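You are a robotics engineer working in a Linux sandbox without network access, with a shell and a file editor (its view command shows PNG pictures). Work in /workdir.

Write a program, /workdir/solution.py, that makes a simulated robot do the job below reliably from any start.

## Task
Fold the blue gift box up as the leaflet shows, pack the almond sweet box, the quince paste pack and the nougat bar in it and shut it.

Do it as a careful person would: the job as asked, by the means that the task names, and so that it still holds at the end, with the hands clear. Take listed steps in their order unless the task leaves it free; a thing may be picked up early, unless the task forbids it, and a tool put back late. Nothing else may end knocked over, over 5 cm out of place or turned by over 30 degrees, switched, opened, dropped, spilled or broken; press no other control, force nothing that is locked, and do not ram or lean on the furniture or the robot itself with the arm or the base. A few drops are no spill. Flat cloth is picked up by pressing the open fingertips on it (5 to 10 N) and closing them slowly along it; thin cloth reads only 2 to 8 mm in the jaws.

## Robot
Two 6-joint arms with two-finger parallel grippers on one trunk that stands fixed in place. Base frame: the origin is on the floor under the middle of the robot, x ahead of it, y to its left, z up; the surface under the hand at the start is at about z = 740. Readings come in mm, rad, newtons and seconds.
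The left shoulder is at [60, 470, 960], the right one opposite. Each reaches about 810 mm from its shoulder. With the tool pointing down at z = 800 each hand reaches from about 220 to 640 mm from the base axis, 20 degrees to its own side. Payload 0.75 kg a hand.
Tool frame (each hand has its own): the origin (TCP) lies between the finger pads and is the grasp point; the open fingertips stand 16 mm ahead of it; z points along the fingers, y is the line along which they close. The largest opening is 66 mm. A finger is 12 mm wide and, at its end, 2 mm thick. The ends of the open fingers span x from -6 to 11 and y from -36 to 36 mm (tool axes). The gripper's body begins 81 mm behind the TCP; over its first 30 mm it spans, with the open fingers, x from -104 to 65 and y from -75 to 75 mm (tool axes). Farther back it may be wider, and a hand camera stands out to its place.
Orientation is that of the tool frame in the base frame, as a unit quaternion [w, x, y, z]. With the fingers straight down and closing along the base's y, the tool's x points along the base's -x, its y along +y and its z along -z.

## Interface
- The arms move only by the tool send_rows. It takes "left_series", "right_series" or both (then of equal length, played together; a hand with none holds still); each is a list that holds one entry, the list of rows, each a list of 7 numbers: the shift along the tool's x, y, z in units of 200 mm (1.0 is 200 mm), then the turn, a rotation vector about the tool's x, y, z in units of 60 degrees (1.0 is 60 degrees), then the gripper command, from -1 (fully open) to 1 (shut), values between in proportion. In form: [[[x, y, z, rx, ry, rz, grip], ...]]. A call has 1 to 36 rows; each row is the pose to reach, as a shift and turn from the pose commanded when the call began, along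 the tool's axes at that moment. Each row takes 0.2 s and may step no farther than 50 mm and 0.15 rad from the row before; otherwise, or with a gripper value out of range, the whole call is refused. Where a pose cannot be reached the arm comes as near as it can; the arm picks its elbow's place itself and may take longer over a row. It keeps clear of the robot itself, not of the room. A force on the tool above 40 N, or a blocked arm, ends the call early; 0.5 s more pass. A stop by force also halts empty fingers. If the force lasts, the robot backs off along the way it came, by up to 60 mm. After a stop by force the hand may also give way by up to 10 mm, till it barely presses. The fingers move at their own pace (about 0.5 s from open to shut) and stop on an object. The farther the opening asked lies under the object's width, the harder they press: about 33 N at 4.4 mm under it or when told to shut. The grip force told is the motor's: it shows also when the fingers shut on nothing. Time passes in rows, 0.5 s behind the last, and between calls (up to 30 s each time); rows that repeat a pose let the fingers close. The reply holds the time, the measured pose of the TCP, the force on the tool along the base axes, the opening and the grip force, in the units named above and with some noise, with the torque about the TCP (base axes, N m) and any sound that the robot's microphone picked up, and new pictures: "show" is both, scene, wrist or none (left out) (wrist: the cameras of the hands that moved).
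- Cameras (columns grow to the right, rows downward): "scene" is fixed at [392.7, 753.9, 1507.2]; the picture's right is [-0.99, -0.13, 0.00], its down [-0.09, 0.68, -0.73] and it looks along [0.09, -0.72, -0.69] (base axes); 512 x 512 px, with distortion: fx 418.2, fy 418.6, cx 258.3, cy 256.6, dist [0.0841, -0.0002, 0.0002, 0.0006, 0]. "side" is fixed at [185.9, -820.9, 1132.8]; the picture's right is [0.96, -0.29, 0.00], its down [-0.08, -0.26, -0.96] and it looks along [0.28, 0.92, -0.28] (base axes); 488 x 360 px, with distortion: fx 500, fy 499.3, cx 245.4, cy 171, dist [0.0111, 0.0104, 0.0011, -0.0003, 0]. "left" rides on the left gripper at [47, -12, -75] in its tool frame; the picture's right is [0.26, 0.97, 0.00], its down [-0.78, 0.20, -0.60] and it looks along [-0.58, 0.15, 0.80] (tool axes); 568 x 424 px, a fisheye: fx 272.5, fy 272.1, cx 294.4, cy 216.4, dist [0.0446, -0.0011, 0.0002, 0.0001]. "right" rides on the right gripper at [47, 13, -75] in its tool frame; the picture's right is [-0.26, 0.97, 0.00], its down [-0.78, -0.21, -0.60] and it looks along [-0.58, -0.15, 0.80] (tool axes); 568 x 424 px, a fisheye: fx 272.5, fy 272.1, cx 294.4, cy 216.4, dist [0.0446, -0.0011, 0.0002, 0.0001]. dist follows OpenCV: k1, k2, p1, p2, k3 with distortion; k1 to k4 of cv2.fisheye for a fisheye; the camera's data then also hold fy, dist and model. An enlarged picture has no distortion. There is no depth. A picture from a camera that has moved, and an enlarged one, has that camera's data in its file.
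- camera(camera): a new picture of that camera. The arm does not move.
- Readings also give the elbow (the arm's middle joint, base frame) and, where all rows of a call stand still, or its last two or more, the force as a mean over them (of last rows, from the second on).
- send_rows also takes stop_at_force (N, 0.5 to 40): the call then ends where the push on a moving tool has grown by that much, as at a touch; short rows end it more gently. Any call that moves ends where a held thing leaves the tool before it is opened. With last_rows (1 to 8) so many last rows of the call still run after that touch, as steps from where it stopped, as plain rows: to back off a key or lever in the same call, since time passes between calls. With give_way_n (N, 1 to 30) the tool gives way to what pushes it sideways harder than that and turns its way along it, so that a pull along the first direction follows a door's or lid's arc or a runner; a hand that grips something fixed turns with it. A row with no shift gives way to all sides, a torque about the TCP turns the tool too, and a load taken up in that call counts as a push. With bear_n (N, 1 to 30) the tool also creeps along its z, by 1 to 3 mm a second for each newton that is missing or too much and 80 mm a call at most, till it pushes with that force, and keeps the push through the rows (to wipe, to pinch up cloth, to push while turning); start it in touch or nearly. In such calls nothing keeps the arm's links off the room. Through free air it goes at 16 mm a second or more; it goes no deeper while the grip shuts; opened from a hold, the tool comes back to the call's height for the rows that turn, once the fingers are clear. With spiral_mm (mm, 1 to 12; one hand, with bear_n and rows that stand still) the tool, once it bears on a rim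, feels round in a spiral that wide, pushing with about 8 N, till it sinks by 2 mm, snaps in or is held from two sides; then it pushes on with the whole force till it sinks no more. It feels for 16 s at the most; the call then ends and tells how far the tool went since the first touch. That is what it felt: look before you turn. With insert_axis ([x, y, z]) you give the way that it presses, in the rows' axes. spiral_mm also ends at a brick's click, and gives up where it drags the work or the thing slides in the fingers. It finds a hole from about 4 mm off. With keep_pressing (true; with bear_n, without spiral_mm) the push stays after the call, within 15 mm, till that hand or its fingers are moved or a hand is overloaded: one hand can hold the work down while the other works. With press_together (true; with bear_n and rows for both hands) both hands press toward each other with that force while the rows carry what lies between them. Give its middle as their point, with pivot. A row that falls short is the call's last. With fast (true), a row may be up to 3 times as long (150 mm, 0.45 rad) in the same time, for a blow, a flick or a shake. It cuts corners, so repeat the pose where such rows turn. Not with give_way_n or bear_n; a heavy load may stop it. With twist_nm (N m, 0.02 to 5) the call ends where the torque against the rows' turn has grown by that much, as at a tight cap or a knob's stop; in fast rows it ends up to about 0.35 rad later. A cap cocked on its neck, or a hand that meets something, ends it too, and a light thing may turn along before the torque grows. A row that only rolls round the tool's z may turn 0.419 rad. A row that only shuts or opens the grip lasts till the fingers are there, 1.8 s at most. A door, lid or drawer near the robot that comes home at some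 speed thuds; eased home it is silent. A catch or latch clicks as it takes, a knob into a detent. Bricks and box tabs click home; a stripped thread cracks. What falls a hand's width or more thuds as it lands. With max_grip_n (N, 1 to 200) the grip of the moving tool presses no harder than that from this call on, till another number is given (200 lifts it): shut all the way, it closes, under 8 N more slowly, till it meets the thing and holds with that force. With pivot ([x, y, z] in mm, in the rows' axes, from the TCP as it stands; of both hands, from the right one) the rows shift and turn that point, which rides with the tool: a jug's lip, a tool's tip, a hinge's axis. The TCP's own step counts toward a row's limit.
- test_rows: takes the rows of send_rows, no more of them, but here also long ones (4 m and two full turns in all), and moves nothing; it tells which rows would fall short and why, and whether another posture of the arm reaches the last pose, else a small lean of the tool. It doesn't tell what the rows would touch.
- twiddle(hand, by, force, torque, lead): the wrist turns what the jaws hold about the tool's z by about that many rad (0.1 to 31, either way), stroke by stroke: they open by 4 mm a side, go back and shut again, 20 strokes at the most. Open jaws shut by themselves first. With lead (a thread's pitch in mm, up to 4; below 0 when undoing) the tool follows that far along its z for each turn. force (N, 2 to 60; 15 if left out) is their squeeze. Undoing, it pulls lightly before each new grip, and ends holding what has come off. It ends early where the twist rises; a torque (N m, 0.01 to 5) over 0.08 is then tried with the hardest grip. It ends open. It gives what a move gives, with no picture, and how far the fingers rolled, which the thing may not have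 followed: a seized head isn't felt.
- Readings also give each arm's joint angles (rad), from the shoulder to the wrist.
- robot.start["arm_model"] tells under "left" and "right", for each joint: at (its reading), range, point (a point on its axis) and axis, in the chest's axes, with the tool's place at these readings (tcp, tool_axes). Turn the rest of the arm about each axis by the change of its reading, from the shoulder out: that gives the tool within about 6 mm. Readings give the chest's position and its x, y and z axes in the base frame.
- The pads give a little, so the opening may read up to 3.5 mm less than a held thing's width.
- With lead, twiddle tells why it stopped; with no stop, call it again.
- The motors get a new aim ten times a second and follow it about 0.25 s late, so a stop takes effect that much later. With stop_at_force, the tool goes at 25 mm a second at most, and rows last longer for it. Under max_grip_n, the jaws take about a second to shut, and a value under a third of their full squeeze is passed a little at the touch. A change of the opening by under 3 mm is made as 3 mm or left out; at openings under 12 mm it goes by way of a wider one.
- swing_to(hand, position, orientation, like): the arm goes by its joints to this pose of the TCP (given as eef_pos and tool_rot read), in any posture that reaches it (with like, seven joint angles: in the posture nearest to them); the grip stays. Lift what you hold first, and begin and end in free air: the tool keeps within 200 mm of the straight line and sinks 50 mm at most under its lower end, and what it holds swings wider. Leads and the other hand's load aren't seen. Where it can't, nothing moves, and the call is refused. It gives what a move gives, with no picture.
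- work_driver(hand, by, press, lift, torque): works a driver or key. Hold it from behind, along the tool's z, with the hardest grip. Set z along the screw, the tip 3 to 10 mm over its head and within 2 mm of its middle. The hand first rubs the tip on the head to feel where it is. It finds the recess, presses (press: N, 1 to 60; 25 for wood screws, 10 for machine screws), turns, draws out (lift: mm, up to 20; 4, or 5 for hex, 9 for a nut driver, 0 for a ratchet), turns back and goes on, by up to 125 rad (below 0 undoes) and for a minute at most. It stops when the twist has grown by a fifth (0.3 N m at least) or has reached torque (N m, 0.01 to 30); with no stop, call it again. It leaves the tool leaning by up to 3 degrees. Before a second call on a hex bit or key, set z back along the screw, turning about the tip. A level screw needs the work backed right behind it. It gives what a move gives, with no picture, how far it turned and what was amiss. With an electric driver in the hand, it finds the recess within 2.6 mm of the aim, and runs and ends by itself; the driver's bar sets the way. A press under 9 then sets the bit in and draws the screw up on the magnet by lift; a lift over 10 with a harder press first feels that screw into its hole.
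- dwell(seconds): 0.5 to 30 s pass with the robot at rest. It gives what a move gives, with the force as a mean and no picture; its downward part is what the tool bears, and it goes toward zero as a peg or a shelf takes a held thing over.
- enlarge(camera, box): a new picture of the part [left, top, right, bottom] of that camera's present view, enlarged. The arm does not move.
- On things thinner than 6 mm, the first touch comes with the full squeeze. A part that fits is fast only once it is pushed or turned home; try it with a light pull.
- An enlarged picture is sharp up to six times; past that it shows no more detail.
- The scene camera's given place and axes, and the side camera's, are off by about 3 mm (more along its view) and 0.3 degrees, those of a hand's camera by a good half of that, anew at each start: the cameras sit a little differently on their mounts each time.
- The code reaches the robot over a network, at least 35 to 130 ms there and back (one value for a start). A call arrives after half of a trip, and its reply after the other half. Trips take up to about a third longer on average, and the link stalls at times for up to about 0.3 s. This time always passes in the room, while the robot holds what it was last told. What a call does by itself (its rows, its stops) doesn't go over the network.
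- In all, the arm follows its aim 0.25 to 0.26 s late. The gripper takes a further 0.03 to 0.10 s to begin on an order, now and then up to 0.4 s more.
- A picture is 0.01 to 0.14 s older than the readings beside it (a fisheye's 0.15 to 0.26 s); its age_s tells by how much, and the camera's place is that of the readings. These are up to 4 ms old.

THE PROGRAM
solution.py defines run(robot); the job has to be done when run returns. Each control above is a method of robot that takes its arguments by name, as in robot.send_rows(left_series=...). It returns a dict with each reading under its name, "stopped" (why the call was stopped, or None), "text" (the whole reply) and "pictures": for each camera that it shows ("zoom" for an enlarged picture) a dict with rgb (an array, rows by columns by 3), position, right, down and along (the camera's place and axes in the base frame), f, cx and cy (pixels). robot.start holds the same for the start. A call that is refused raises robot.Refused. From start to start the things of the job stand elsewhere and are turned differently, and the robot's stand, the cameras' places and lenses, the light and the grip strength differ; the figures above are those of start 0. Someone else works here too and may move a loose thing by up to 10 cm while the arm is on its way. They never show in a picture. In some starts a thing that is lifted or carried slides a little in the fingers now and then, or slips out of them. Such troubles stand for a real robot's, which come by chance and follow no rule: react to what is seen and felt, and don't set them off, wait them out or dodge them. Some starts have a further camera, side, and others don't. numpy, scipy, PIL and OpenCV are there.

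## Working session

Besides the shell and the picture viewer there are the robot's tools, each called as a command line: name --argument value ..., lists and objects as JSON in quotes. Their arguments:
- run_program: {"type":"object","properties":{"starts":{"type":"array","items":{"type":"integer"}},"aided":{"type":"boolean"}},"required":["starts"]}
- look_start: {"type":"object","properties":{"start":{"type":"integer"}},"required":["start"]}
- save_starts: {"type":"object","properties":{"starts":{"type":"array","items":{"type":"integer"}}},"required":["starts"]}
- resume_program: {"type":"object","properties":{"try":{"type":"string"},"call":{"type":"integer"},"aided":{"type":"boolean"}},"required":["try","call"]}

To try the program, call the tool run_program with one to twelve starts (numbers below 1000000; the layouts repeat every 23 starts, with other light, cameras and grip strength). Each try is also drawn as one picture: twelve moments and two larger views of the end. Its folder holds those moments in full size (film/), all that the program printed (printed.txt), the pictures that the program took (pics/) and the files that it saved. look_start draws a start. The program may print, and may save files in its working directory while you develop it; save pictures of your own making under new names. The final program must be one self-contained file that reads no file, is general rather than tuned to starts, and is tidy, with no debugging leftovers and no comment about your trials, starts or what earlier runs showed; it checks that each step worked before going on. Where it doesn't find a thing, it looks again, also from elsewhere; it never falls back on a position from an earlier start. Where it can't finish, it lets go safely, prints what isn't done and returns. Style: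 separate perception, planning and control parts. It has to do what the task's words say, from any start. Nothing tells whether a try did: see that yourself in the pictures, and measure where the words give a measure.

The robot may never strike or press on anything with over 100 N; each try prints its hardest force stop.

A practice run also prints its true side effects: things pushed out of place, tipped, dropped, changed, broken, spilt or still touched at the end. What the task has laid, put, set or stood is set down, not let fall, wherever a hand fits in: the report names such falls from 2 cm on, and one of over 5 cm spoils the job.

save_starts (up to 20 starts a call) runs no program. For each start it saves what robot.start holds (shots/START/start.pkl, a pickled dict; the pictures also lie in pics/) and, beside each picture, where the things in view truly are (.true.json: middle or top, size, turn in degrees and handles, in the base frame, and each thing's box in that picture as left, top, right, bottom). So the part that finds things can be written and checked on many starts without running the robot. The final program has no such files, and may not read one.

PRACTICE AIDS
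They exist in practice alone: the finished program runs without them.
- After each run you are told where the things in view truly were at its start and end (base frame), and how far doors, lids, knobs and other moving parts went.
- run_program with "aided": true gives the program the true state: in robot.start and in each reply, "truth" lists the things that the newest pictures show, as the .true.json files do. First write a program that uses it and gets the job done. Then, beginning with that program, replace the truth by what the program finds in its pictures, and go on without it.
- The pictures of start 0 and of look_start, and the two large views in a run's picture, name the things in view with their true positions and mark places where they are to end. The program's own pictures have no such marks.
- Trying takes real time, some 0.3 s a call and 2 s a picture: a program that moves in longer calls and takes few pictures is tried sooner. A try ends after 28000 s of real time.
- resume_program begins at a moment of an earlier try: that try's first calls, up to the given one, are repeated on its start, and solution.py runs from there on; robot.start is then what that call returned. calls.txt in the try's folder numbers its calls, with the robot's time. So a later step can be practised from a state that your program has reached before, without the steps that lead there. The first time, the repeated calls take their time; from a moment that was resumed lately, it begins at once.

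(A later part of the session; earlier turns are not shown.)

```bash
cd /workdir && cat src/job.py
```

```text
# ---------------------------------------------------------------- the job
HOLD_FORCE = 20.0
SETTING_TIME = 10.0  # for which a crease is held overbent, so that it keeps more of the bend


class Job:
    def __init__(self, robot):
        self.robot, self.readings = robot, dict(robot.start)
        self.arms = {hand: Arm(robot, self.readings, hand) for hand in HANDS}
        self.left, self.right = self.arms["left"], self.arms["right"]
        self.left.other, self.right.other = self.right, self.left
        self.box = on_table(350, 150, 0)
        self.angles = {}
        self.others = np.array([(x, y, TABLE_Z + 35) for x in range(280, 640, 30) for y in range(-400, 30, 30)])

    # ---- moves
    def fly(self, arm, goal, then=(), **options):
        """Takes a free hand to a pose, over the box."""
        way = arched(arm.route(goal), np.vstack([box_points(self.box, self.angles), self.others]))
        arm.move([*way, goal, *then], **options)

    def park(self, arm):
        self.fly(arm, parked(arm.name), gap=FULL_GAP)

    def hold(self, arm, pose):
        """Presses the card to the table with shut fingers, so that it cannot slide."""
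        pose = self.box @ pose
        self.fly(arm, drawn_back(pose, 110), then=[raised(pose, 6)], gap=0)
        arm.move([pose, pose], push=[-2 * EZ, -HOLD_FORCE * EZ], step=3)

    def let_go(self, arm, by=90):
        arm.move([arm.goal, raised(arm.goal, 12), drawn_back(raised(arm.goal, 12), by)])

    def drag(self, arm, spot, roll, places, force=15):
        """Slides the flat blank through the given places with the open fingertips."""
        hold = tool_at([*spot, CARD], -EZ, [-sd(roll), cd(roll), 0]) @ frame(pos=[-TIP_MIDDLE, 0, 0])
        self.fly(arm, raised(self.box @ hold, 8), gap=60)
        arm.move([self.box @ hold] * 2, push=[-2 * EZ, -force * EZ], step=3)
        way = [place @ hold for place in spaced(self.box, places, 20, 0.12)]
        steps = np.diff([pose[:3, 3] for pose in [arm.goal] + way], axis=0)
        arm.move(way, push=[force * (0.55 * unit(step) - EZ) for step in steps], step=20)
        self.box = places[-1]
        self.let_go(arm)

    def pry(self, arm, name, along, length, flip=1, upto=53):
        """Lifts a flat panel's edge: one fingertip stands on the crease, the other presses on the
        cut edge, and the hand tilts."""
        at = self.box @ crease(name, {}, along)
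        wide = min(FULL_GAP, length + 5)
        foot = np.array([length + 4.5 - wide, 0, CARD / 2])

        def pose(angle, gap):
            stand = tool_at(foot, -EZ, flip * EX, -flip * gap / 2) @ frame(pos=[-TIP_MIDDLE, 0, 0])
            return at @ turn(-EY, angle, foot) @ stand

        self.fly(arm, raised(pose(-2.3, wide), 8), gap=wide)
        arm.settle()
        arm.move([pose(-2.3, wide)] * 2, push=[-3 * EZ, -16 * EZ], step=3)
        e = inv(at) @ arm.pose
        note("   tips", apply(e, [0, -flip * wide / 2, TIP]), apply(e, [0, flip * wide / 2, TIP]))
        arm.move(pose(-2.3, wide - 4.5), gap=0, push=-16 * EZ, stay=6, max_grip_n=9)
        gap = arm.gap
        arm.move([pose(a, gap) for a in sweep(-2.3, 15, step=4)], push=-18 * EZ)
        arm.move([pose(a, gap) for a in sweep(15, upto, step=6)], push=-20 * EZ)
        arm.move([pose(a, gap) for a in sweep(upto, 22, step=6)], push=-14 * EZ)
        arm.move([pose(22, FULL_GAP)] * 2, gap=FULL_GAP, push=[-8 * EZ, -3 * EZ], max_grip_n=200)
        self.let_go(arm)
        self.angles[name] = 16

    def push_panel(self, arm, at, keys, force, **how):
        """Pushes a panel round its crease, through keys of (radius, angle, lean, gap)."""
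        way = sweep(*keys)
        arm.move([at @ lifting(*key, **how) for key in way], step=9, gap=way[:, 3],
                 push=[at[:3, :3] @ turn(-EY, a)[:3, :3] @ [0, 0, force] for a in way[:, 1]])

    def carry(self, arm, to):
        """Slides the box to another place by its front wall."""
        hold = gripping("front", self.angles, (-97, 35), (1, 0))
        self.fly(arm, raised(self.box @ hold, 50), then=[self.box @ hold], gap=40)
        arm.jaws(0)
        arm.move([place @ hold for place in spaced(self.box, [to], 25, 0.1)], stay=1)
        self.box = to
        self.release(arm)

    def release(self, arm, by=70):
        arm.jaws(30)
        arm.move(drawn_back(arm.goal, by))

    def wait(self, seconds):
        self.readings.update(self.robot.dwell(seconds=seconds))

    # ---- steps
    def survey(self):
        """Finds the blank, and calibrates both hands on it."""
        views = []
        self.park(self.right)
        for arm in (self.left, self.right):
            for out, back, roll, distance in SURVEY[arm.name]:
                y = np.clip(self.box[1, 3] + 20, 140, 220) if arm is self.left else -np.clip(self.box[1, 3] - 80, 20, 110)
                spot = [380, y, TABLE_Z]
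                self.fly(arm, for_hand(arm.name, viewing(rolled(out, back, roll), spot, distance)))
                picture = arm.look()
                seen, weight, share = fit_blank(picture, spot_blank(picture)[0])
                if share > 0.6:
                    views.append((picture, seen, weight, 0))
                    if len(views) == 1:
                        found = picture.pose @ seen
                        self.box = on_table(*found[:2, 3], yaw_of(found))
            self.park(arm)
        self.box, worst = calibrate(self.arms, views)
        note("views", len(views), np.array(worst), self.box[:2, 3], yaw_of(self.box))

    def lid_grip(self, back, slope, depth=90):
        return self.box @ gripping("lid", {"back": back, "lid": slope - back}, (120 + depth, 0), (-1, 0), -1)

    def take_lid(self):
        arm, gap = self.left, 56

        def under(back, slope, tuck, depth):
            angles = {"back": back, "lid": slope - back, "tuck": tuck}
            return self.box @ gripping("tuck", angles, (286.4 - depth, 0), (-1, 0), -1) @ frame(pos=[0, 1.5 - gap / 2, 0])

        at = self.box @ crease("tuck", {}, 0)
        self.fly(arm, raised(at @ lifting(66, 4, 50, gap), 10), then=[at @ lifting(66, 4, 50, gap)], gap=gap)
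        arm.settle()
        arm.move(at @ lifting(42, 5, 50, gap), step=5)
        arm.move(under(12, 25, 15, 22), step=8)
        arm.move([under(12, 25, 15, 76), under(12, 25, 0, 76)], step=8)
        arm.move([self.lid_grip(12, 25) @ frame(pos=[0, 1.5 - g / 2, 0]) for g in (42, 28, 14, 3)],
                 gap=[42, 28, 14, 0], stay=3)

    def swing_lid(self, *keys):
        """Leads the gripped lid through keys of (back wall's angle, lid's slope, pull along the lid,
        push across the wall, push downwards)."""
        way, out = sweep(*keys), self.box[:3, 0]
        self.left.move([self.lid_grip(b, s) for b, s in way[:, :2]], step=10,
                       push=[pull * (cd(s) * out + sd(s) * EZ) + push * (cd(b) * EZ - sd(b) * out) - down * EZ
                             for b, s, pull, push, down in way])

    def raise_back(self):
        arm = self.left
        self.hold(self.right, pressing([10, 25, CARD], 28, 145, 0))
        self.take_lid()
        self.swing_lid((12, 25, 0, 0, 0), (35, 35, 3, 1.5, 0), (55, 35, 3, 2, 0), (60, 22, 2, 2, 0), (88, 42, 0, 2.5, 5),
                       (102, 56, 0, 1.5, 8))
        self.angles.update(back=102, lid=-46)
        self.let_go(self.right)
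        self.park(self.right)
        self.swing_lid((102, 56, 0, 1.5, 8), (112, 68, 0, 0.5, 8), (135, 90, 0, 0, 6))
        self.swing_lid((135, 90, 0, 0, 6), (150, 103, 0, 0, 18))
        self.wait(1.5 * SETTING_TIME)
        self.swing_lid((150, 103, 0, 0, 4), (125, 97, 0, 0, 1), (88, 62, 0, 0, 1))
        arm.jaws(30)
        arm.move(self.lid_grip(88, 62, 185), step=20)
        self.angles.update({"back": 88, "lid": -28, "left back ear": -40, "right back ear": -40})

    def raise_front(self):
        arm, at = self.right, self.box @ crease("front", {}, 30)
        self.hold(self.left, pressing([38, 0, CARD], 25, 0, 90))
        self.fly(arm, raised(at @ lifting(70, 4, 38, flip=-1), 10), then=[at @ lifting(70, 4, 38, flip=-1)], gap=FULL_GAP)
        arm.settle()
        self.push_panel(arm, at, [(70, 4, 38, 66), (51, 5, 38, 66)], 0, flip=-1)
        self.push_panel(arm, at, [(51, 5, 38, 66), (48, 45, 42, 66), (48, 100, 42, 40), (48, 136, 45, 26)], 2, flip=-1)
        self.push_panel(arm, at, [(48, 136, 45, 26), (48, 152, 45, 26)], 9, flip=-1)
        self.wait(1.5 * SETTING_TIME)
        self.push_panel(arm, at, [(48, 148, 45, 26), (50, 75, 42, 40), (90, 70, 42, 40)], 0, flip=-1)
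        self.angles.update({"front": 90, "left front ear": -40, "right front ear": -40})
        self.park(arm)
        self.let_go(self.left)

    def fold_ear(self, side, wall, to=148):
        arm = self.left

        def pose(angle):
            return self.box @ behind_ear(side, wall, min(self.angles[wall], 88), angle)[0]

        def through(*angles, step=9):
            way = sweep(*angles, step=step + 1)
            arm.move([pose(a) for a in way], gap=[behind_ear(side, wall, 90, a)[1] for a in way], step=step)

        start = self.angles.get(f"{side} {wall} ear", 0) - 19
        self.fly(arm, drawn_back(pose(start), 100), then=[pose(start)], gap=behind_ear(side, wall, 90, start)[1])
        through(start, 10)
        through(10, 45)
        through(45, 90)
        through(90, to)
        self.wait(SETTING_TIME)
        arm.move([pose(a) for a in sweep(to, 105, step=15)] + [frame(pos=SIDE[side] * 20 * self.box[:3, 1]) @ pose(105)], step=15)
        self.let_go(arm, 60)
        self.angles[f"{side} {wall} ear"] = 86

    def lift_flap(self, side):
        arm = self.left

        def pose(outer, rim, inner, depth, lean, gap):
            folded = fold({"left outer": outer, "left rim": rim, "left inner": inner})["left inner"]
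            x, _, z = apply(inv(crease("left outer", {}, 0)) @ folded, [0, 220 - depth, 0])
            return self.box @ astride(side, x, z, lean, gap)

        start = [self.box @ astride(side, x, z, 45, 66) for x, z in ((142, 15), (138, 4), (113, 4))]
        self.fly(arm, start[0], then=start[1:2], gap=FULL_GAP)
        arm.settle()
        arm.move(start[2], step=6)
        for way in sweep((0, 0, 15, 20, 45, 66), (30, 8, 28, 20, 45, 66)), sweep((30, 8, 28, 20, 45, 66), (60, 15, 35, 22, 40, 66), (90, 22, 42, 24, 30, 50)):
            arm.move([pose(*key) for key in way], gap=way[:, 5], step=12)
        way = sweep((90, 22, 42, 24, 30, 50), (35, 5, 25, 22, 45, 66), (25, 0, 10, -15, 45, 66), step=12)
        arm.move([pose(*key) for key in way], gap=way[:, 5], step=20)
        self.angles.update({f"{side} outer": 38, f"{side} rim": 5, f"{side} inner": 25})

    def crease_rim(self, side):
        """Pushes the flap upright by the corner between rim and inner wall, and presses the rim down.

        Without this, the inner wall's crease takes nearly the whole turn and the tabs stay too high.
        """
        arm = self.left

        def pose(*key):
            return self.box @ butting(side, *key)

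        self.fly(arm, pose(100, 42, 60), then=[pose(75, 38, 60)], gap=0)
        arm.move([pose(*key) for key in sweep((75, 38, 60), (48, 46, 60), (30, 60, 58), (10, 68.5, 56))], step=10)
        arm.settle()
        keys = [(1.2, 70.8, 50), (-0.5, 70.8, 42), (-2.3, 70.2, 32), (-4, 68.2, 18), (-4.5, 65, 0)]
        arm.move([pose(*key) for key in keys], push=[f * pose(*key)[:3, 2] for key, f in zip(keys, (4, 10, 15, 17, 17))],
                 step=3)
        self.wait(SETTING_TIME / 2)
        arm.move([arm.goal, pose(0, 75, 0), pose(25, 85, 10), pose(70, 90, 30)], step=15)
        self.angles.update({f"{side} outer": 52, f"{side} rim": 46, f"{side} inner": 23})

    def roll_flap(self, side):
        """One finger stands the outer wall up, the other turns the inner wall down into the box."""
        arm = self.left
        self.fly(arm, self.box @ astride(side, 100, 25, 65, 66), gap=FULL_GAP)
        for way in (sweep((100, 25, 65, 66), (58, 37, 65, 66), (16, 43, 65, 66), (4, 50, 40, 58), (2.5, 55, 15, 54),
                          (2.5, 52, 0, 51), (2.5, 35, 0, 50), (2.5, 22, 0, 42), (2.5, 15, 0, 34), step=6),
                    sweep((2.5, 15, 0, 34), (3.5, 16, -3, 24), (4.5, 17.5, -5, 14), step=4)):
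            arm.move([self.box @ astride(side, *key) for key in way], gap=way[:, 3], step=10)
        arm.move(self.box @ astride(side, 2.5, 17.5, -2, 10), gap=0, stay=5)
        arm.move([self.box @ astride(side, 10, z, 0, 26) for z in (17, 17, 17, 78)], gap=26)
        self.angles.update({f"{side} outer": 90, f"{side} rim": 80, f"{side} inner": 100})

    def press_rim(self, side):
        """Presses the tabs home."""
        arm = self.left
        over, on = (self.box @ butting(side, -3.5, z, -8, 180) for z in (78, 65))
        self.fly(arm, over, gap=0)
        arm.settle(1)
        arm.move([raised(on, 2), on], push=[-3 * EZ, -20 * EZ], step=2, stay=2)
        arm.move([on, raised(over, 6)])
        self.angles.update({f"{side} rim": 90, f"{side} inner": 90})

    def take_front(self, arm, v=-22):
        """Grips the front wall, coming straight down between the wings."""
        hold = front_grip(arm.name, v)
        self.fly(arm, raised(self.box @ hold, 50), then=[self.box @ hold], gap=30)
        arm.settle()
        arm.jaws(0, rows=4)
        return hold

    def leave_front(self, arm):
        arm.jaws(30)
        arm.move([raised(arm.goal, 40), frame(pos=60 * EZ - 45 * self.box[:3, 0]) @ arm.goal])

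    def take(self, arm, hold, gap=30):
        """Grips the box."""
        self.fly(arm, drawn_back(self.box @ hold, 45), then=[self.box @ hold], gap=gap)
        arm.settle()
        arm.jaws(0, rows=4)
        return hold

    def take_wall(self, arm, side, flip=1):
        """Grips a finished side wall from above."""
        hold = for_hand(side, tool_at([-5, 85, 30], -EZ, -flip * EY) @ frame(pos=[-TIP_MIDDLE, 0, 0]))
        self.fly(arm, raised(self.box @ hold, 50), then=[self.box @ hold], gap=30)
        arm.settle()
        arm.jaws(0, rows=4)
        return hold

    def slide(self, arm, hold, places):
        """Leads the gripped box over the table."""
        arm.move([place @ hold for place in spaced(self.box, places, 25, 0.1)], stay=1, carrying=True)
        self.box = places[-1]

    def start_wing(self, arm):
        """Bends a wing part of the way in the jaws: a mere push would only swing the lid."""
        lid = self.angles["lid"]
        self.take(arm, wing_grip(arm.name, lid, 0), gap=60)
        arm.move([self.box @ wing_grip(arm.name, *key) for key in sweep((lid, 0), (-18, 15), (-16, 96))])
        self.wait(SETTING_TIME / 2)
        arm.move([self.box @ wing_grip(arm.name, *key) for key in sweep((-16, 96), (-22, 52))])
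        self.release(arm, 55)
        self.angles.update({"lid": -22, f"{arm.name} wing": 52})

    def fold_wing(self, arm, to=160, seconds=8):
        """One finger turns the wing forwards while the other goes behind the lid; they pinch it."""
        lid, wing, pinch = self.angles["lid"], self.angles[f"{arm.name} wing"], 4.5 + 42 * sd(to)

        def through(*keys, step=7):
            way = sweep(*keys, step=step)
            arm.move([self.box @ behind_wing(arm.name, *key) for key in way], gap=way[:, 4], step=12)

        start = (lid - 3, wing - 28, 36, 0, 60)
        self.fly(arm, drawn_back(self.box @ behind_wing(arm.name, *start), 40), then=[self.box @ behind_wing(arm.name, *start)], gap=50)
        through(start, (lid, 60, 35, 0, 66), (lid, 90, 34, 0, 66))
        through((lid, 90, 34, 0, 66), (lid, 125, 38, 0, 50))
        through((lid, 125, 38, 0, 50), (lid + 2, 145, 42, 0, 34), (lid + 4, to, 42, 0, pinch))
        self.wait(seconds)
        say(self, arm, 'held')
        through((lid + 4, to, 42, 0, pinch), (lid + 4, 125, 44, 0, 60), (lid + 2, 90, 44, 0, 66), (lid + 2, 60, 52, 0, 66), step=14)
        arm.move(drawn_back(arm.goal, 50))
        self.angles[f"{arm.name} wing"] = 92

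    def fold_tuck(self, arm):
        now = (self.angles["lid"], self.angles["tuck"])
        self.take(arm, tuck_grip(arm.name, *now), gap=FULL_GAP)
        arm.move([self.box @ tuck_grip(arm.name, *key) for key in sweep(now, (-22, 104))])
        arm.move([self.box @ tuck_grip(arm.name, *key) for key in sweep((-22, 104), (-22, 52), step=10)])
        self.release(arm, 60)
        self.angles.update(lid=-22, tuck=52)

    def shut_lid(self):
        """Pinches the corner between lid and tuck, leads the tuck in, and presses the lid down.

        The right hand stands behind the box, which would otherwise slide away from the push on the tuck.
        """
        arm = self.left

        def through(pose, *keys):
            way = sweep(*keys, step=5)
            arm.move([self.box @ pose(*key[:-1]) for key in way], gap=way[:, -2], step=10,
                     push=[key[-1] * self.box[:3, :3] @ [sd(key[0]), 0, -cd(key[0])] for key in way])

        lid, tuck = self.angles["lid"], self.angles["tuck"]
        start = (lid - 4, tuck - 14, -10, 60, 0)
        self.fly(arm, raised(self.box @ on_tuck(*start[:-1]), 30), then=[self.box @ on_tuck(*start[:-1])], gap=60)
        through(on_tuck, start, (lid + 14, 68, -10, 60, 2))
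        through(on_tuck, (lid + 14, 68, -10, 60, 2), (20, 90, -8, 60, 3))
        self.angles.update(lid=20, tuck=90)
        self.fly(self.right, self.box @ frame(pos=[0, -110, 20]) @ behind_box(25), gap=0)
        self.right.move([self.box @ behind_box(clear) for clear in (20, 1)], step=20)
        self.right.settle(1)
        through(on_tuck, (20, 90, -8, 60, 3), (32, 112, -2, 54, 5))
        through(on_tuck, (32, 112, -2, 54, 5), (45, 113, 11, 43, 4))
        through(on_lid, (45, 11, 43, 4), (56, 22, 43, 3))
        through(on_lid, (56, 22, 43, 3), (67, 31, 43, 3))
        through(on_lid, (67, 31, 43, 3), (69, 22, 66, 0))
        through(on_lid, (69, 22, 66, 0), (93, 12, 66, 0))
        arm.move(arm.goal, push=-6 * EZ)
        self.right.move([self.box @ behind_box(25), self.box @ frame(pos=[0, -110, 20]) @ behind_box(25)])
        self.wait(SETTING_TIME)
        say(self, arm, 'held')
        arm.move(raised(arm.goal, 50))
        self.angles.update(lid=90, tuck=90)

    def pack(self, place, size, v):
        arm = self.right
        grip = picking(arm.chain, place, size)
        self.fly(arm, raised(grip, 50), then=[grip], gap=size[1] + 18)
        arm.settle()
        arm.jaws(0, rows=7, max_grip_n=6.5)
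        arm.move(raised(grip, 60), carrying=True)
        goal = self.box @ in_box(size, v) @ item_grip(size)
        self.fly(arm, raised(goal, 100), then=[raised(goal, 72)], carrying=True)
        arm.settle(1)
        arm.move(raised(goal, 20), step=15, carrying=True)
        arm.settle(1)
        arm.move(goal, step=7, stay=1)
        arm.jaws(size[1] + 5, max_grip_n=200)
        arm.move([drawn_back(goal, 25), raised(drawn_back(goal, 25), 70)], step=15)
```

```bash
cd /workdir && ls x tools runs | head -150; for f in x/e28.py x/e33.py x/e34.py; do echo "--- $f"; cat $f; done; cat tools/h.py; cat tools/dry.py
```

```text
runs:
003_start0
004_start0
005_start0
006_start0
007_start0
008_start0
009_start0
010_start0
011_start0
012_start0
013_start0
014_start0
014_start18
015_start0
015_start18
016_start0
016_start7
017_start0
018_start0
019_start0
020_start0
021_start0
022_start0
023_start0
024_start0
025_start0
026_start0
027_start0
028_start0
029_start0
030_start0
031_start0
032_start0
033_start0
034_start0
035_start0
036_start0
037_start0
038_start0
039_start0
040_start0
041_start0
042_start0
043_start0
044_start0
045_start0
046_start0
047_start0
048_start0
049_start0
050_start0
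051_start0
052_start0
053_start0
054_start0
055_start0
056_start0
057_start0
058_start0
059_start0
060_start0

tools:
calib0.py
calib1.py
cam.py
dry.py
h.py
lay2.py
layouts.py
lib.py
mont.py
replay_cal.py
s7.py
srch.py

x:
e1.py
e10.py
e11.py
e12.py
e13.py
e14.py
e15.py
e16.py
e17.py
e18.py
e19.py
e2.py
e20.py
e21.py
e22.py
e23.py
e24.py
e25.py
e26.py
e27.py
e28.py
e29.py
e3.py
e30.py
e31.py
e32.py
e33.py
e34.py
e4.py
e5.py
e6.py
e7.py
e8.py
e9.py
lib1.py
--- x/e28.py
def experiment(j):
    L,R=j.left,j.right
    L.move(j.box@astride('right',10,78,0,26),gap=26); j.angles.update({'right outer':90,'right rim':80,'right inner':100})
    j.press_rim('right'); say(j,L,'clicked')
    j.let_go(R); j.park(R); sync(j)
    h=j.take_wall(L,'right'); print(np.degrees(L.q))
    j.slide(L,h,[on_table(410,225,150),on_table(425,215,90),on_table(410,190,30),on_table(385,150,-13)]); print(np.degrees(L.q)); say(j,L,'turned')
    j.release(L); j.park(L); sync(j); save(j,'turned')
    j.take(R,front_grip(-25,33)); print(np.degrees(R.q)); R.move(R.goal,push=-12*EZ); say(j,R,'held'); sync(j)
    j.fold_ear('left','back'); say(j,L,'ear'); j.fold_ear('left','front'); say(j,L,'ears'); sync(j); save(j,'ears2')
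    j.lift_flap('left'); say(j,L,'lifted'); sync(j)
    j.crease_rim('left'); say(j,L,'creased')
    j.roll_flap('left'); say(j,L,'rolled'); 
    j.press_rim('left'); say(j,L,'clicked'); shot(j,'scene')
    R.move(R.goal); j.release(R); j.park(R); j.park(L); sync(j); save(j,'tray')
--- x/e33.py
def experiment(j):
    L,R=j.left,j.right
    h=j.take(R,front_grip('right',25)); j.slide(R,h,[on_table(340,118,45)]); j.release(R); sync(j)
    for n,v in(('almond',-44),('quince',46.5),('nougat',2.5)):
        trace('pack' if n=='nougat' else ''); j.pack(*true_item(j,n),v); say(j,R,n); items(j)
    trace(); j.park(R); shot(j,'scene'); sync(j); items(j); save(j,'packed')
    h=j.take(R,front_grip("right",25)); j.slide(R,h,[on_table(340,104,0)]); j.release(R); j.park(R); sync(j)
    j.take(L,front_grip('left')); L.move(L.goal,push=-8*EZ); sync(j)
    j.start_wing(R); j.fold_wing(R,165,10); say(j,R,'wing'); j.release(L); j.park(L); sync(j)
    j.take(R,front_grip('right')); R.move(R.goal,push=-8*EZ); sync(j)
    j.start_wing(L); say(j,L,'start'); j.fold_tuck(L); say(j,L,'tuck'); sync(j); j.fold_wing(L,167,10); say(j,L,'wing'); j.release(R); j.park(R); sync(j); save(j,'wings')
    trace('shut_lid'); j.shut_lid(); trace(); j.wait(10); say(j,L,'end'); j.park(L); j.wait(30); say(j,L,'end')
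--- x/e34.py
def experiment(j):
    L,R=j.left,j.right
    j.park(L); h=j.take_front(R); j.slide(R,h,[on_table(335,106,-12)]); j.leave_front(R); j.park(R); sync(j); say(j,R,'moved'); save(j,'wings')
    trace('through','shut_lid'); j.shut_lid(); trace(); j.wait(10); say(j,L,'end'); j.park(L); j.wait(30); say(j,L,'end')
exec(open('/workdir/tools/srch.py').read())
import json,glob
PLAT=(170,890)
base={'front':90,'back':89,**{f'{s} {n}':90 for s in HANDS for n in('outer','rim','inner','front ear','back ear')}}
def run(seq,B,h):
    c=CH[h]; q=c.posture(B@seq[0]); Q=[]; ok=True; R=[]
    for P in seq:
        q=c.solve(B@P,q); Q.append(q); ok&=c.reaches(B@P,q); p=c.links(q)[1]; R.append(np.linalg.norm(p[4]-p[1]))
    Q=np.degrees(Q); return f'{"" if ok else "X"} j4 {Q[:,3].min():.0f}..{Q[:,3].max():.0f} j5 {Q[:,4].min():.0f}..{Q[:,4].max():.0f} j6 {Q[:,5].min():.0f}..{Q[:,5].max():.0f} r{max(R):.0f}'
def things(n):
    T={}
    for f in glob.glob(f'/workdir/shots/{n}/**/*.true.json',recursive=True):
        d=json.load(open(f))
        for t in (d if isinstance(d,list) else d['things']): T[t['name']]=t
    return T
"""kinematic dry run of solution.py (dev only): reach, limits, table/platform/hand clearance"""
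import pickle,sys,os,base64,inspect
exec(open('/workdir/tools/srch.py').read())
from scipy.spatial import cKDTree
ns={'__name__':'sol'}; exec(compile(open('/workdir/solution.py').read(),'solution.py','exec'),ns)
class Mock:
    class Refused(Exception): pass
    def __init__(s):
        s.start=dict(ST); s.t=0; s.n=0
        if ns.get('STATE'):
            _,st,arms,start,rd=pickle.loads(base64.b64decode(ns['STATE'])); s.start.update(rd); s.start.update({k:v for k,v in start.items() if k!='pictures'}); s.off={h:arms[h]['offset'] for h in HANDS}
        else: s.off={h:np.zeros(6) for h in HANDS}
        s.ch={h:Chain(s.start['arm_model'][h],np.array(s.start['chest position'])) for h in HANDS}
        s.q={h:np.array(s.start[h+'_joint angles'])[[0,1,3,4,5,6]] for h in HANDS}; s.cmd={h:s.ch[h].pose(s.q[h]) for h in HANDS}; s.gap={h:66 for h in HANDS}
        s.start.pop('truth',None); s.key=None; s.board=float(os.environ.get('BOARD',10))
    def out(s):
        o={'time_s':s.t,'stopped':None,'text':'','pictures':ST['pictures']}
        for h in HANDS:
            P=s.ch[h].pose(s.q[h]); o[h+'_eef_pos']=P[:3,3]; o[h+'_tool_rot']=np.roll(Rotation.from_matrix(P[:3,:3]).as_quat(),1)
            o[h+'_joint angles']=np.insert(s.q[h],2,0); o[h+'_finger_gap']=s.gap[h]; o[h+'_wrist_force']=[0,0,0]; o[h+'_grasp_force']=0
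        return o
    def body(s,h):
        P,pts,_=s.ch[h].links(s.q[h]+s.off[h]); G={k:apply(P,v[::3]) for k,v in parts(s.gap[h],h).items()}
        G['fore']=np.array([pts[2]*a+pts[4]*(1-a) for a in np.linspace(0,1,15)]); return G
    def send_rows(s,**kw):
        s.n+=1; bad={}
        def flag(k,v):
            bad[k]=min(bad.get(k,1e9),v)
        for h in HANDS:
            if h+'_series' not in kw: continue
            rows=kw[h+'_series'][0]; assert len(rows)<=36; base=s.cmd[h]; o=s.body('left' if h=='right' else 'right'); tr={k:cKDTree(v) for k,v in o.items()}
            for r in rows:
                P=base@frame(rot_of(np.array(r[3:6])*np.pi/3),np.array(r[:3])*200); q=s.ch[h].solve(P,s.q[h]); s.gap[h]=(1-r[6])*33
                if not s.ch[h].reaches(P,q): flag(h+' UNREACH q%s'%np.degrees(q).round(-1).astype(int),0)
                if np.abs(q-s.q[h]).max()>.45: flag(h+' jump J5=%d'%np.degrees(q[4]).round(-1),-np.degrees(np.abs(q-s.q[h]).max()))
                s.q[h]=q; s.cmd[h]=P; s.t+=.2
                for k,X in s.body(h).items():
                    rr=32 if k=='fore' else 0
                    if k[:2] not in('f+','f-') and X[:,2].min()-rr<752: flag(f'{h} {k}/table',X[:,2].min()-rr-740)
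                    d=np.hypot(np.maximum(X[:,0]-PLAT[0],0),np.maximum(X[:,2]-PLAT[1],0)).min()-rr
                    if d<25: flag(f'{h} {k}/plat',d)
                    j=ns['JOB']
                    if k[:2] not in('f+','f-'):
                        key=str(j.angles)
                        if s.key!=key: s.key,s.tree=key,cloud([j.angles]) if any(abs(a)>3 for a in j.angles.values()) else None
                        if s.tree is not None:
                            d,i=s.tree.query(apply(inv(j.box),X)); i=i[d.argmin()]; d=d.min()-rr
                            if d<10: flag(f'{h} {k}/{CLOUDN[i]}',d)
                    d=np.hypot(np.maximum(X[:,1]-s.board,0),np.maximum(X[:,2]-772,0)).min()
                    if d<8: flag(f'{h} {k}/board',d)
                    for k2,t in tr.items():
                        d=t.query(X)[0].min()-rr-(32 if k2=='fore' else 0)
                        if d<25: flag(f'{h} {k}/other {k2}',d)
        s.t+=.5
        if bad: print('   DRY',[f.function+':%d'%(f.lineno-f.frame.f_code.co_firstlineno) for f in inspect.stack(0) if f.function not in('send_rows','send','move','g','run','<module>','shift','travel')][:2],' | '.join(f'{k} {v:.0f}' for k,v in list(bad.items())[:5]))
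        return s.out()
    def __getattr__(s,k): return lambda **kw: s.out()
os.makedirs('/tmp/dry',exist_ok=True); os.chdir('/tmp/dry')
ns['STIFFNESS']=ns['STIFFNESS']*(1 if '-k' in sys.argv else 1e6)
ns['sync']=lambda j,**k:None
if '-v' not in sys.argv: ns['say']=lambda j,arm,tag='',*a,**k:print(tag,end='; ')
m=Mock(); ns['run'](m); print('\ntime',m.t)
```

View /tmp/v.png

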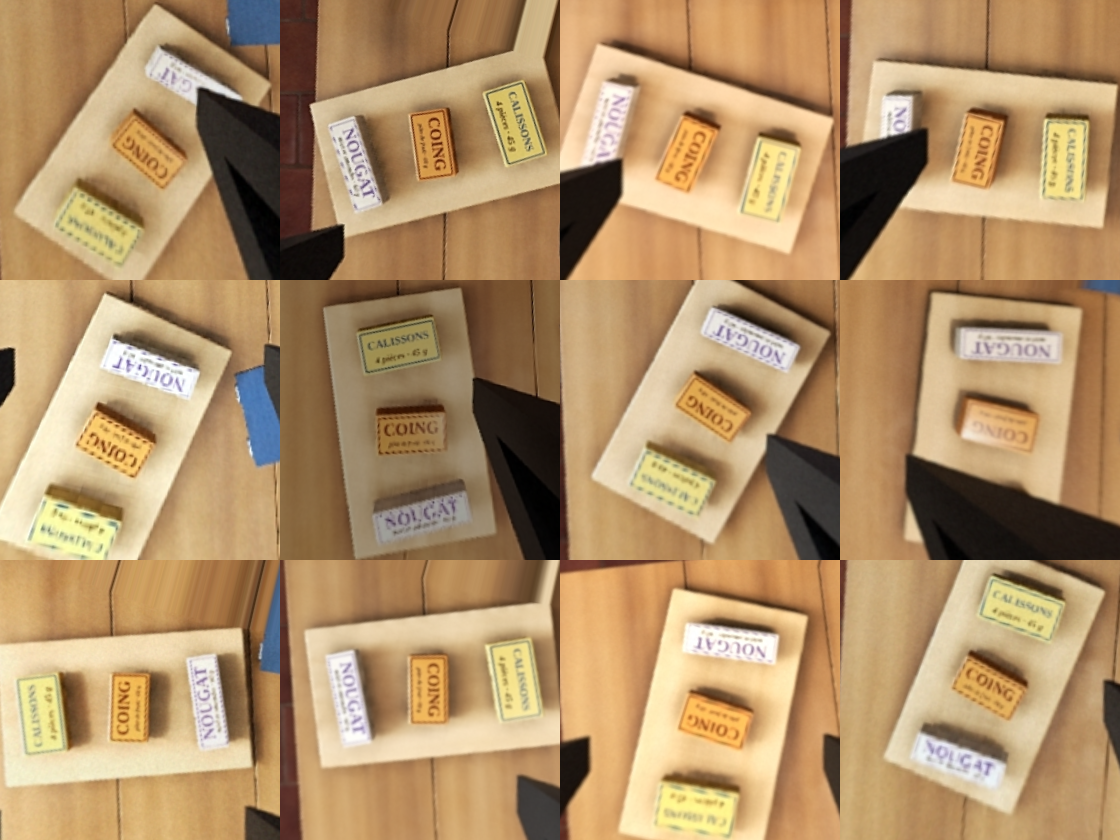

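```bash
cd /workdir && grep -l "pry(" x/*.py; for f in x/e16.py x/e17.py x/e18.py x/e19.py x/e20.py x/e21.py x/e22.py x/e27.py; do echo "--- $f"; cat $f | cut -c1-260; done; cat /tmp/t1.py; ls runs/*/data_*
```

```text
x/e10.py
x/e12.py
x/e5.py
x/e6.py
x/e7.py
x/e8.py
x/e9.py
x/lib1.py
--- x/e16.py
def experiment(j):
    L,R=j.left,j.right; sync(j)
    def pose(wall,radius,angle): return j.box@for_hand('right',behind_ear(wall,j.angles[wall],radius,angle))
    def go(wall,a,b): L.move([pose(wall,38,x) for x in sweep(a,b,step=12)],step=14)
    def A(n): return round(truth_angles(j).get(n,np.nan),1)
    j.fly(L,drawn_back(pose('front',38,45),70),then=[pose('front',38,45)],gap=0)
    for i in range(4):
        go('front',45,146); a=A('right front ear'); go('front',146,45); print('rep',a,A('right front ear'),j.readings['time_s'])
    L.move(drawn_back(L.goal,70))
    j.fly(L,drawn_back(pose('back',38,45),70),then=[pose('back',38,45)],gap=0)
    for t in (5,30,30):
        go('back',45,146); j.readings.update(j.robot.dwell(seconds=t)); a=A('right back ear'); go('back',146,45); b=A('right back ear'); j.robot.dwell(seconds=5); print('hold',t,a,b,A('right back ear'),A('right front ear'))
--- x/e17.py
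def experiment(j):
    L,R=j.left,j.right
    trace('swing_lid','fold_ear','lift_flap','through','roll_flap')
    j.drag(L,(176,95),-90,[on_table(380,160,90)]); sync(j)
    j.raise_front(); sync(j); say(j,R,'front')
    j.carry(L,on_table(385,105,90)); sync(j); j.park(L); save(j,'front')
    j.raise_back(); say(j,L,'back'); sync(j); save(j,'walls')
    j.carry(L,on_table(370,225,168)); say(j,L,'carried'); sync(j); j.park(L); save(j,'carried')
    j.hold(R,pressing([-10,60,CARD],40,88,-45))
    j.fold_ear('right','back'); j.fold_ear('right','front'); sync(j); shot(j); save(j,'ears')
    j.lift_flap('right'); sync(j); save(j,'lifted')
    j.roll_flap('right'); shot(j); save(j,'rolled')
    at=j.box@for_hand('right',crease("left outer", {}, -5))
    def P(*k): return j.box@for_hand('right',crease("left outer", {}, -5)@astride(*k))
    L.move(P(2.5,19,0,13),gap=13,stay=2); say(j,L,'g13')
    L.move(P(2.5,18,0,10),gap=0,stay=5); say(j,L,'pinch'); j.wait(8); say(j,L,'wait'); shot(j); save(j,'pinched')
    L.jaws(40); say(j,L,'open'); j.let_go(L); say(j,L,'gone'); shot(j)
--- x/e18.py
def experiment(j):
    L,R=j.left,j.right
    trace('lift_flap','through','roll_flap')
    j.angles.update({f'{s} {w} ear':-41 for s in HANDS for w in('front','back')})
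    j.hold(R,pressing([-10,64,CARD],38,92,25))
    j.fold_ear('right','back'); j.fold_ear('right','front'); sync(j); say(j,L,'ears'); shot(j,'scene'); save(j,'ears')
    j.lift_flap('right'); sync(j); save(j,'lifted')
    j.roll_flap('right'); shot(j,'scene'); save(j,'rolled')
    def P(*k): return j.box@for_hand('right',crease("left outer", {}, -5)@astride(*k))
    L.move(P(2.5,19,0,13),gap=13,stay=2); say(j,L,'g13')
    L.move(P(2.5,18,0,10),gap=0,stay=5); say(j,L,'pinch'); j.wait(8); say(j,L,'wait'); shot(j,'scene'); save(j,'pinched')
    L.jaws(40); say(j,L,'open'); j.let_go(L); say(j,L,'gone'); shot(j,'scene')
--- x/e19.py
def experiment(j):
    L,R=j.left,j.right
    at=crease("left outer", {}, -5)
    def P(*k): return j.box@for_hand('right',at@astride(*k))
    say(j,L,'start'); print(L.readings['left_grasp_force'])
    L.move(P(2.5,18,0,9),gap=0,stay=4,max_grip_n=14); say(j,L,'14N'); print(L.readings['left_grasp_force'])
    for z,f in((16,12),(13,22),(10,28)):
        L.move(P(2.5,z,0,9),push=-f*EZ,stay=2,step=2); say(j,L,f'down{f}')
    L.move(P(2.5,14,0,9),push=-5*EZ,stay=2); say(j,L,'relax')
    def T(lean,depth):
        # outer finger's face on the wall's top corner, inner tip on the inner wall
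        gap=9*cd(lean)+depth*sd(lean)
        tip=np.array([-8,0,65-depth]); y=np.array([cd(lean),0,sd(lean)]); o=tip+gap*y
        return P(o[0],o[2],-lean,gap)
    j.let_go(R); j.park(R)
    L.move(T(0,48),gap=0,stay=2,max_grip_n=200,push=-5*EZ)
    for a in(8,16,24,32,40):
        L.move(T(a,48),push=-15*EZ,stay=2,step=3); say(j,L,f'lean{a}')
    shot(j,'scene')
--- x/e20.py
def experiment(j):
    L,R=j.left,j.right
    at=crease("left outer", {}, -5)
    def P(*k): return j.box@for_hand('right',at@astride(*k))
    def W(lean,h,top=66.5):
        gap=9.5*cd(lean)+h*sd(lean); return P(1.5,top-h,lean,gap),gap
    L.move(P(2.5,22,0,30),gap=30,stay=2); say(j,L,'open')
    L.move([P(2.5,24,20,45),P(2.5,26,40,56),P(2.5,28,55,60)],gap=[45,56,60],step=8); say(j,L,'lean')
    L.move(W(55,38,72)[0],gap=44,stay=2,step=5); say(j,L,'near')
    L.move(W(55,38)[0],gap=0,stay=5,step=2,push=-12*EZ,max_grip_n=200); say(j,L,'close'); print(L.readings['left_grasp_force'])
    L.move(W(55,38)[0],stay=2,step=2,push=-22*EZ); say(j,L,'press'); shot(j,'scene')
    for a in(45,35,25,17,10,5,0):
        L.move(W(a,38)[0],push=-(12+a/5)*EZ,stay=1,step=3); say(j,L,f'lean{a}')
    L.move(W(0,42)[0],push=-25*EZ,stay=1,step=3); say(j,L,f'down')
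    shot(j,'scene')
    L.move(W(0,40)[0],push=-2*EZ); L.jaws(20); say(j,L,'open'); L.move(P(12,24,0,40),gap=40,stay=3); say(j,L,'open2')
--- x/e21.py
def experiment(j):
    L,R=j.left,j.right
    at=crease("left outer", {}, -5)
    def P(*k): return j.box@for_hand('right',at@astride(*k))
    def through(*keys,**o):
        way=sweep(*keys,step=6); L.move([P(*k) for k in way],gap=way[:,3],step=10,**o); say(j,L,str(keys[-1]))
    say(j,R,'R0')
    try: R.jaws(0,rows=6,bear_n=18,keep_pressing=True,insert_axis=(-R.pose[2,:3]).tolist())
    except Exception as e: print('refused',e)
    say(j,R,'R1')
    through((150, 60, 50, 66), (135, 18, 65, 66))
    through((135, 18, 65, 66), (98, 18, 65, 66), (58, 37, 65, 66), (16, 43, 65, 66))
    def C(cx,cz,lean,gap,over):
        # inner finger's face through the corner (cx,cz), its end 'over' beyond it
        tip=np.array([cx,cz])-over*np.array([sd(lean),cd(lean)]); o=tip+gap*np.array([cd(lean),-sd(lean)])
        return o[0],o[1],lean,gap
    through((16,43,65,66),C(-1,80,65,52,9))
    through(C(-1,80,65,52,9),C(-1,73,65,52,9))
    L.move(P(*C(-1,71,65,52,9)),push=-10*EZ,stay=1); say(j,L,'touch')
    for x,z,f in((-4,70,15),(-7,67,20),(-9,65,24)):
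        L.move(P(*C(x,z,65,52,9)),push=-f*EZ+5*j.box[:3,1],stay=1); say(j,L,f'press{f}')
    j.wait(5); say(j,L,'wait'); say(j,R,'R'); shot(j,'scene'); save(j,'pressed')
    for a,over in((50,20),(35,28),(25,34),(15,38),(8,40),(0,42)):
        gap=9.5*cd(a)+(over+9.5*sd(a))/cd(a)*sd(a)
        L.move(P(*C(-7.5,64.5,a,gap+2,over)),gap=gap+2,push=-(8+a/4)*EZ,stay=1,step=4); say(j,L,f'lean{a}')
    L.jaws(0,rows=5); say(j,L,'pinch')
    L.move(P(12,24,0,40),gap=40,stay=3); say(j,L,'open2'); say(j,R,'R')
--- x/e22.py
def experiment(j):
    L,R=j.left,j.right
    def P(u,z,tilt,v=-85.5):
        y=L.goal[:3,1]; y=j.box[:3,:3].T@y; y=np.sign(y[1])*EY
        return j.box@tool_at([u,v,z],[sd(tilt),0,-cd(tilt)],y)
    R.forget_aim(); R.jaws(0,rows=10,bear_n=18,keep_pressing=True); say(j,R,'hold')
    L.move(P(-8,22,0,-78),gap=26,stay=2); say(j,L,'g26')
    L.move([P(15,22,15,-78),P(36,24,30,-78),P(40,24,41,-78)],step=8,stay=2); say(j,L,'tilted')
    L.move(P(40,22,41),gap=11,stay=4); say(j,L,'g11'); print(L.readings['left_grasp_force'])
    for z,f in((18,0),(14,3),(11,5),(9,8),(8,14),(8,20)):
        s=L.move(P(40,z,41),push=-f*EZ,stay=2,step=2); say(j,L,f'down{z},{f}'); print(np.degrees(np.arccos(-L.pose[2,2])).round(1),L.readings['left_moment'])
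        if s: break
    shot(j,'side'); shot(j,'scene')
    L.move(P(40,24,41),stay=1); L.jaws(30); say(j,L,'open')
--- x/e27.py
def experiment(j):
    L,R=j.left,j.right
    at=crease("left outer", {}, -5)
    def B(*k): return j.box@for_hand('right',at@butting(*k))
    def A(*k): return j.box@for_hand('right',at@astride(*k))
    def ang(): a=truth_angles(j); print({short(k):v for k,v in a.items() if 'right' in k and 'wing' not in k and 'ear' not in k})
    print('x axis',B(0,0,55)[:3,0])
    j.fly(L,B(100,42,60),then=[B(75,38,60)],gap=0)
    L.move([B(*k) for k in sweep((75,38,60),(48,46,60),(30,60,58),(10,68.5,56))],step=10); L.settle(); say(j,L,'up')
    for k,f in (((1.2,70.8,55),5),((-0.5,70.8,50),11),((-2.3,70.2,40),16),((-4.5,68.2,22),16),((-5,65,0),15)):
        P=B(*k); L.move(P,push=f*P[:3,2],step=3,stay=1); say(j,L,str(k))
    j.wait(6); ang(); 
    L.move([L.goal,B(0,75,0),B(25,85,10),B(70,90,30)],step=15); say(j,L,'off'); save(j,'creased')
    j.fly(L,A(100,25,65,66),gap=66)
    def through(*keys,**o):
        way=sweep(*keys,step=6); L.move([A(*k) for k in way],gap=way[:,3],step=10,**o); say(j,L,str(keys[-1]))
    through((100,25,65,66),(58,37,65,66),(16,43,65,66))
    through((16,43,65,66),(4,50,40,58),(2.5,55,15,52),(2.5,52,0,48))
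    through((2.5,52,0,48),(2.5,35,0,40),(2.5,22,0,28))
    through((2.5,22,0,28),(2.5,18,0,16))
    L.move(A(2.5,18,0,10),gap=0,stay=5); say(j,L,'pinch'); ang()
    L.move(A(10,20,0,26),gap=26,stay=3); say(j,L,'open'); ang(); save(j,'seated')
exec(open('/workdir/tools/h.py').read())
import time
def pic(d):
    p=Picture.__new__(Picture); p.__dict__.update(d); return p
rng=np.random.default_rng(0); ims=[]
for f in sorted(glob.glob('runs/03*/data_*.pkl')):
    d=pickle.load(open(f,'rb')); V=[BoxView(pic(p)) for p in d['pics'] if 'tool' in p][:2]; A=d['angles']
    free=[k for k in A if abs(A[k])>5]
    for big in(0,1):
        B=frame(pos=[*rng.normal(0,50 if big else 5,2),0])@d['box']@turn(EZ,rng.normal(0,15 if big else 2)); A0={k:v+(rng.normal(0,6) if k in free else 0) for k,v in A.items()}
        t=time.time(); b,a,s=track_box(V,B,A0,free); e=inv(d['box'])@b
        print(f[5:8],f[21:-4],len(V),'%.1fs %.3f'%(time.time()-t,s),e[:2,3],'%.1f'%yaw_of(e),' '.join('%s %.0f%+.0f'%(short(k),A[k],a[k]-A[k]) for k in free if k in d['known']))
    v=V[0]; ims.append(np.dstack([v.blue*255,v.draw(b,a,1),v.clear*60]).astype(np.uint8)[:330])
cv2.imwrite('/tmp/v.png',np.hstack(ims[-2:]))
runs/031_start0/data_back.pkl
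runs/031_start0/data_front.pkl
runs/032_start0/data_back.pkl
runs/032_start0/data_front.pkl
runs/033_start0/data_front.pkl
runs/034_start0/data_carried.pkl
runs/034_start0/data_ears.pkl
```

```bash
cd /workdir && cat tools/srch.py; ls runs/060_start0 runs/060_start0/* | head -40; cat runs/060_start0/calls.txt | awk 'NR%25==0' | cut -c1-120
```

```text
exec(open('/workdir/tools/lib.py').read())
from scipy.spatial import cKDTree
import itertools
def _fill(o,d=5):
    g=np.stack(np.meshgrid(np.arange(o[:,0].min(),o[:,0].max()+1,d),np.arange(o[:,1].min(),o[:,1].max()+1,d)),-1).reshape(-1,2)
    e=np.array([p for p,_ in edge_points(o,4)]+list(o)); P=np.vstack([g[poly_d(o,g)==0],e]); return np.c_[P,np.full(len(P),1.5)]
FILL={n:_fill(p[3]) for n,p in PANELS.items()}
def cloud(states,skip=()):
    out=[]; global CLOUDN; CLOUDN=[]
    for a in states:
        F=fold(a); N=[n for n in PANELS if np.abs(F[n]-np.eye(4)).max()>1e-6 and n not in skip]
        out+=[apply(F[n],FILL[n]) for n in N]; CLOUDN+=sum([[short(n)]*len(FILL[n]) for n in N],[])
    return cKDTree(np.vstack(out))
_PC={}
def body(hand,gap):
    if (hand,gap) not in _PC:
        p=parts(gap,hand); p={k:v[::2] for k,v in p.items()}; _PC[hand,gap]=(np.vstack(list(p.values())),np.concatenate([[k]*len(v) for k,v in p.items()]))
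    return _PC[hand,gap]
def hands_tree(L): return cKDTree(np.vstack([apply(P,body(h,g)[0]) for h,P,g in L]))
def score(hand,P,gap,B,tree=None,others=None,tipfree=0,reach=590):
    """returns dict of clearances"""
    W=B@P; q=CH[hand].posture(W)
    if not CH[hand].reaches(W,q): return None
    pts=CH[hand].links(q)[1]; X0,names=body(hand,gap); X=apply(P,X0); o={}
    if np.linalg.norm(pts[4]-pts[1])>reach: return None
    fore=np.array([pts[2]*s+pts[4]*(1-s) for s in np.linspace(0,1,10)])
    nf=X0[:,2]<-60; o['table']=X[nf,2].min()
    Xw=apply(B,X); f=lambda Y:np.hypot(np.maximum(Y[:,0]-PLAT[0],0),np.maximum(Y[:,2]-PLAT[1],0)).min()
    o['plat']=min(f(Xw),f(fore)-32)-15
    m=X0[:,2]<16-tipfree+1e-6
    if tree is not None:
        d=tree.query(X[m])[0]-1.5; o['box:'+names[m][d.argmin()]]=d.min()
    if others is not None: o['other']=others.query(X)[0].min()-15
    o['jl']=np.degrees(min((q-CH[hand].range[:,0]).min(),(CH[hand].range[:,1]-q).min()))*2
    o['j5']=np.degrees(abs(q[4]))*2-20
    return o
def best(cands,n=6):
    R=[(min(o.values()),k,o) for k,o in cands if o]; R.sort(key=lambda r:-r[0])
    for s,k,o in R[:n]: print(round(s),k,{a:int(b) for a,b in o.items()})
def lean_pose(spot,lean,az,roll):
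    """lean from vertical toward azimuth az (box frame); tool x toward azimuth roll"""
    z=-np.array([sd(lean)*cd(az),sd(lean)*sd(az),cd(lean)]); x=np.array([cd(roll),sd(roll),0])
    return touching(spot,z,np.cross(z,x))
runs/060_start0/calls.txt
runs/060_start0/film.png
runs/060_start0/printed.txt
runs/060_start0/solution.py
runs/060_start0/state_wings.pkl

runs/060_start0:
calls.txt
film
film.png
printed.txt
solution.py
state_wings.pkl

runs/060_start0/film:
00_693s.png
01_731s.png
02_770s.png
03_770s.png
04_812s.png
05_856s.png
06_905s.png
07_953s.png
08_1008s.png
09_1008s.png
10_1066s.png
11_1096s.png
25 44.1 s send_rows
50 87.6 s send_rows
75 141.4 s send_rows
100 186.5 s send_rows
125 266.4 s send_rows
150 350.1 s send_rows
175 431.4 s send_rows
200 494.6 s send_rows
225 576.2 s dwell
250 652.9 s send_rows
275 708.2 s send_rows
300 757.1 s send_rows
325 806.0 s send_rows
350 889.1 s send_rows
375 969.0 s send_rows
400 1033.7 s send_rows
```

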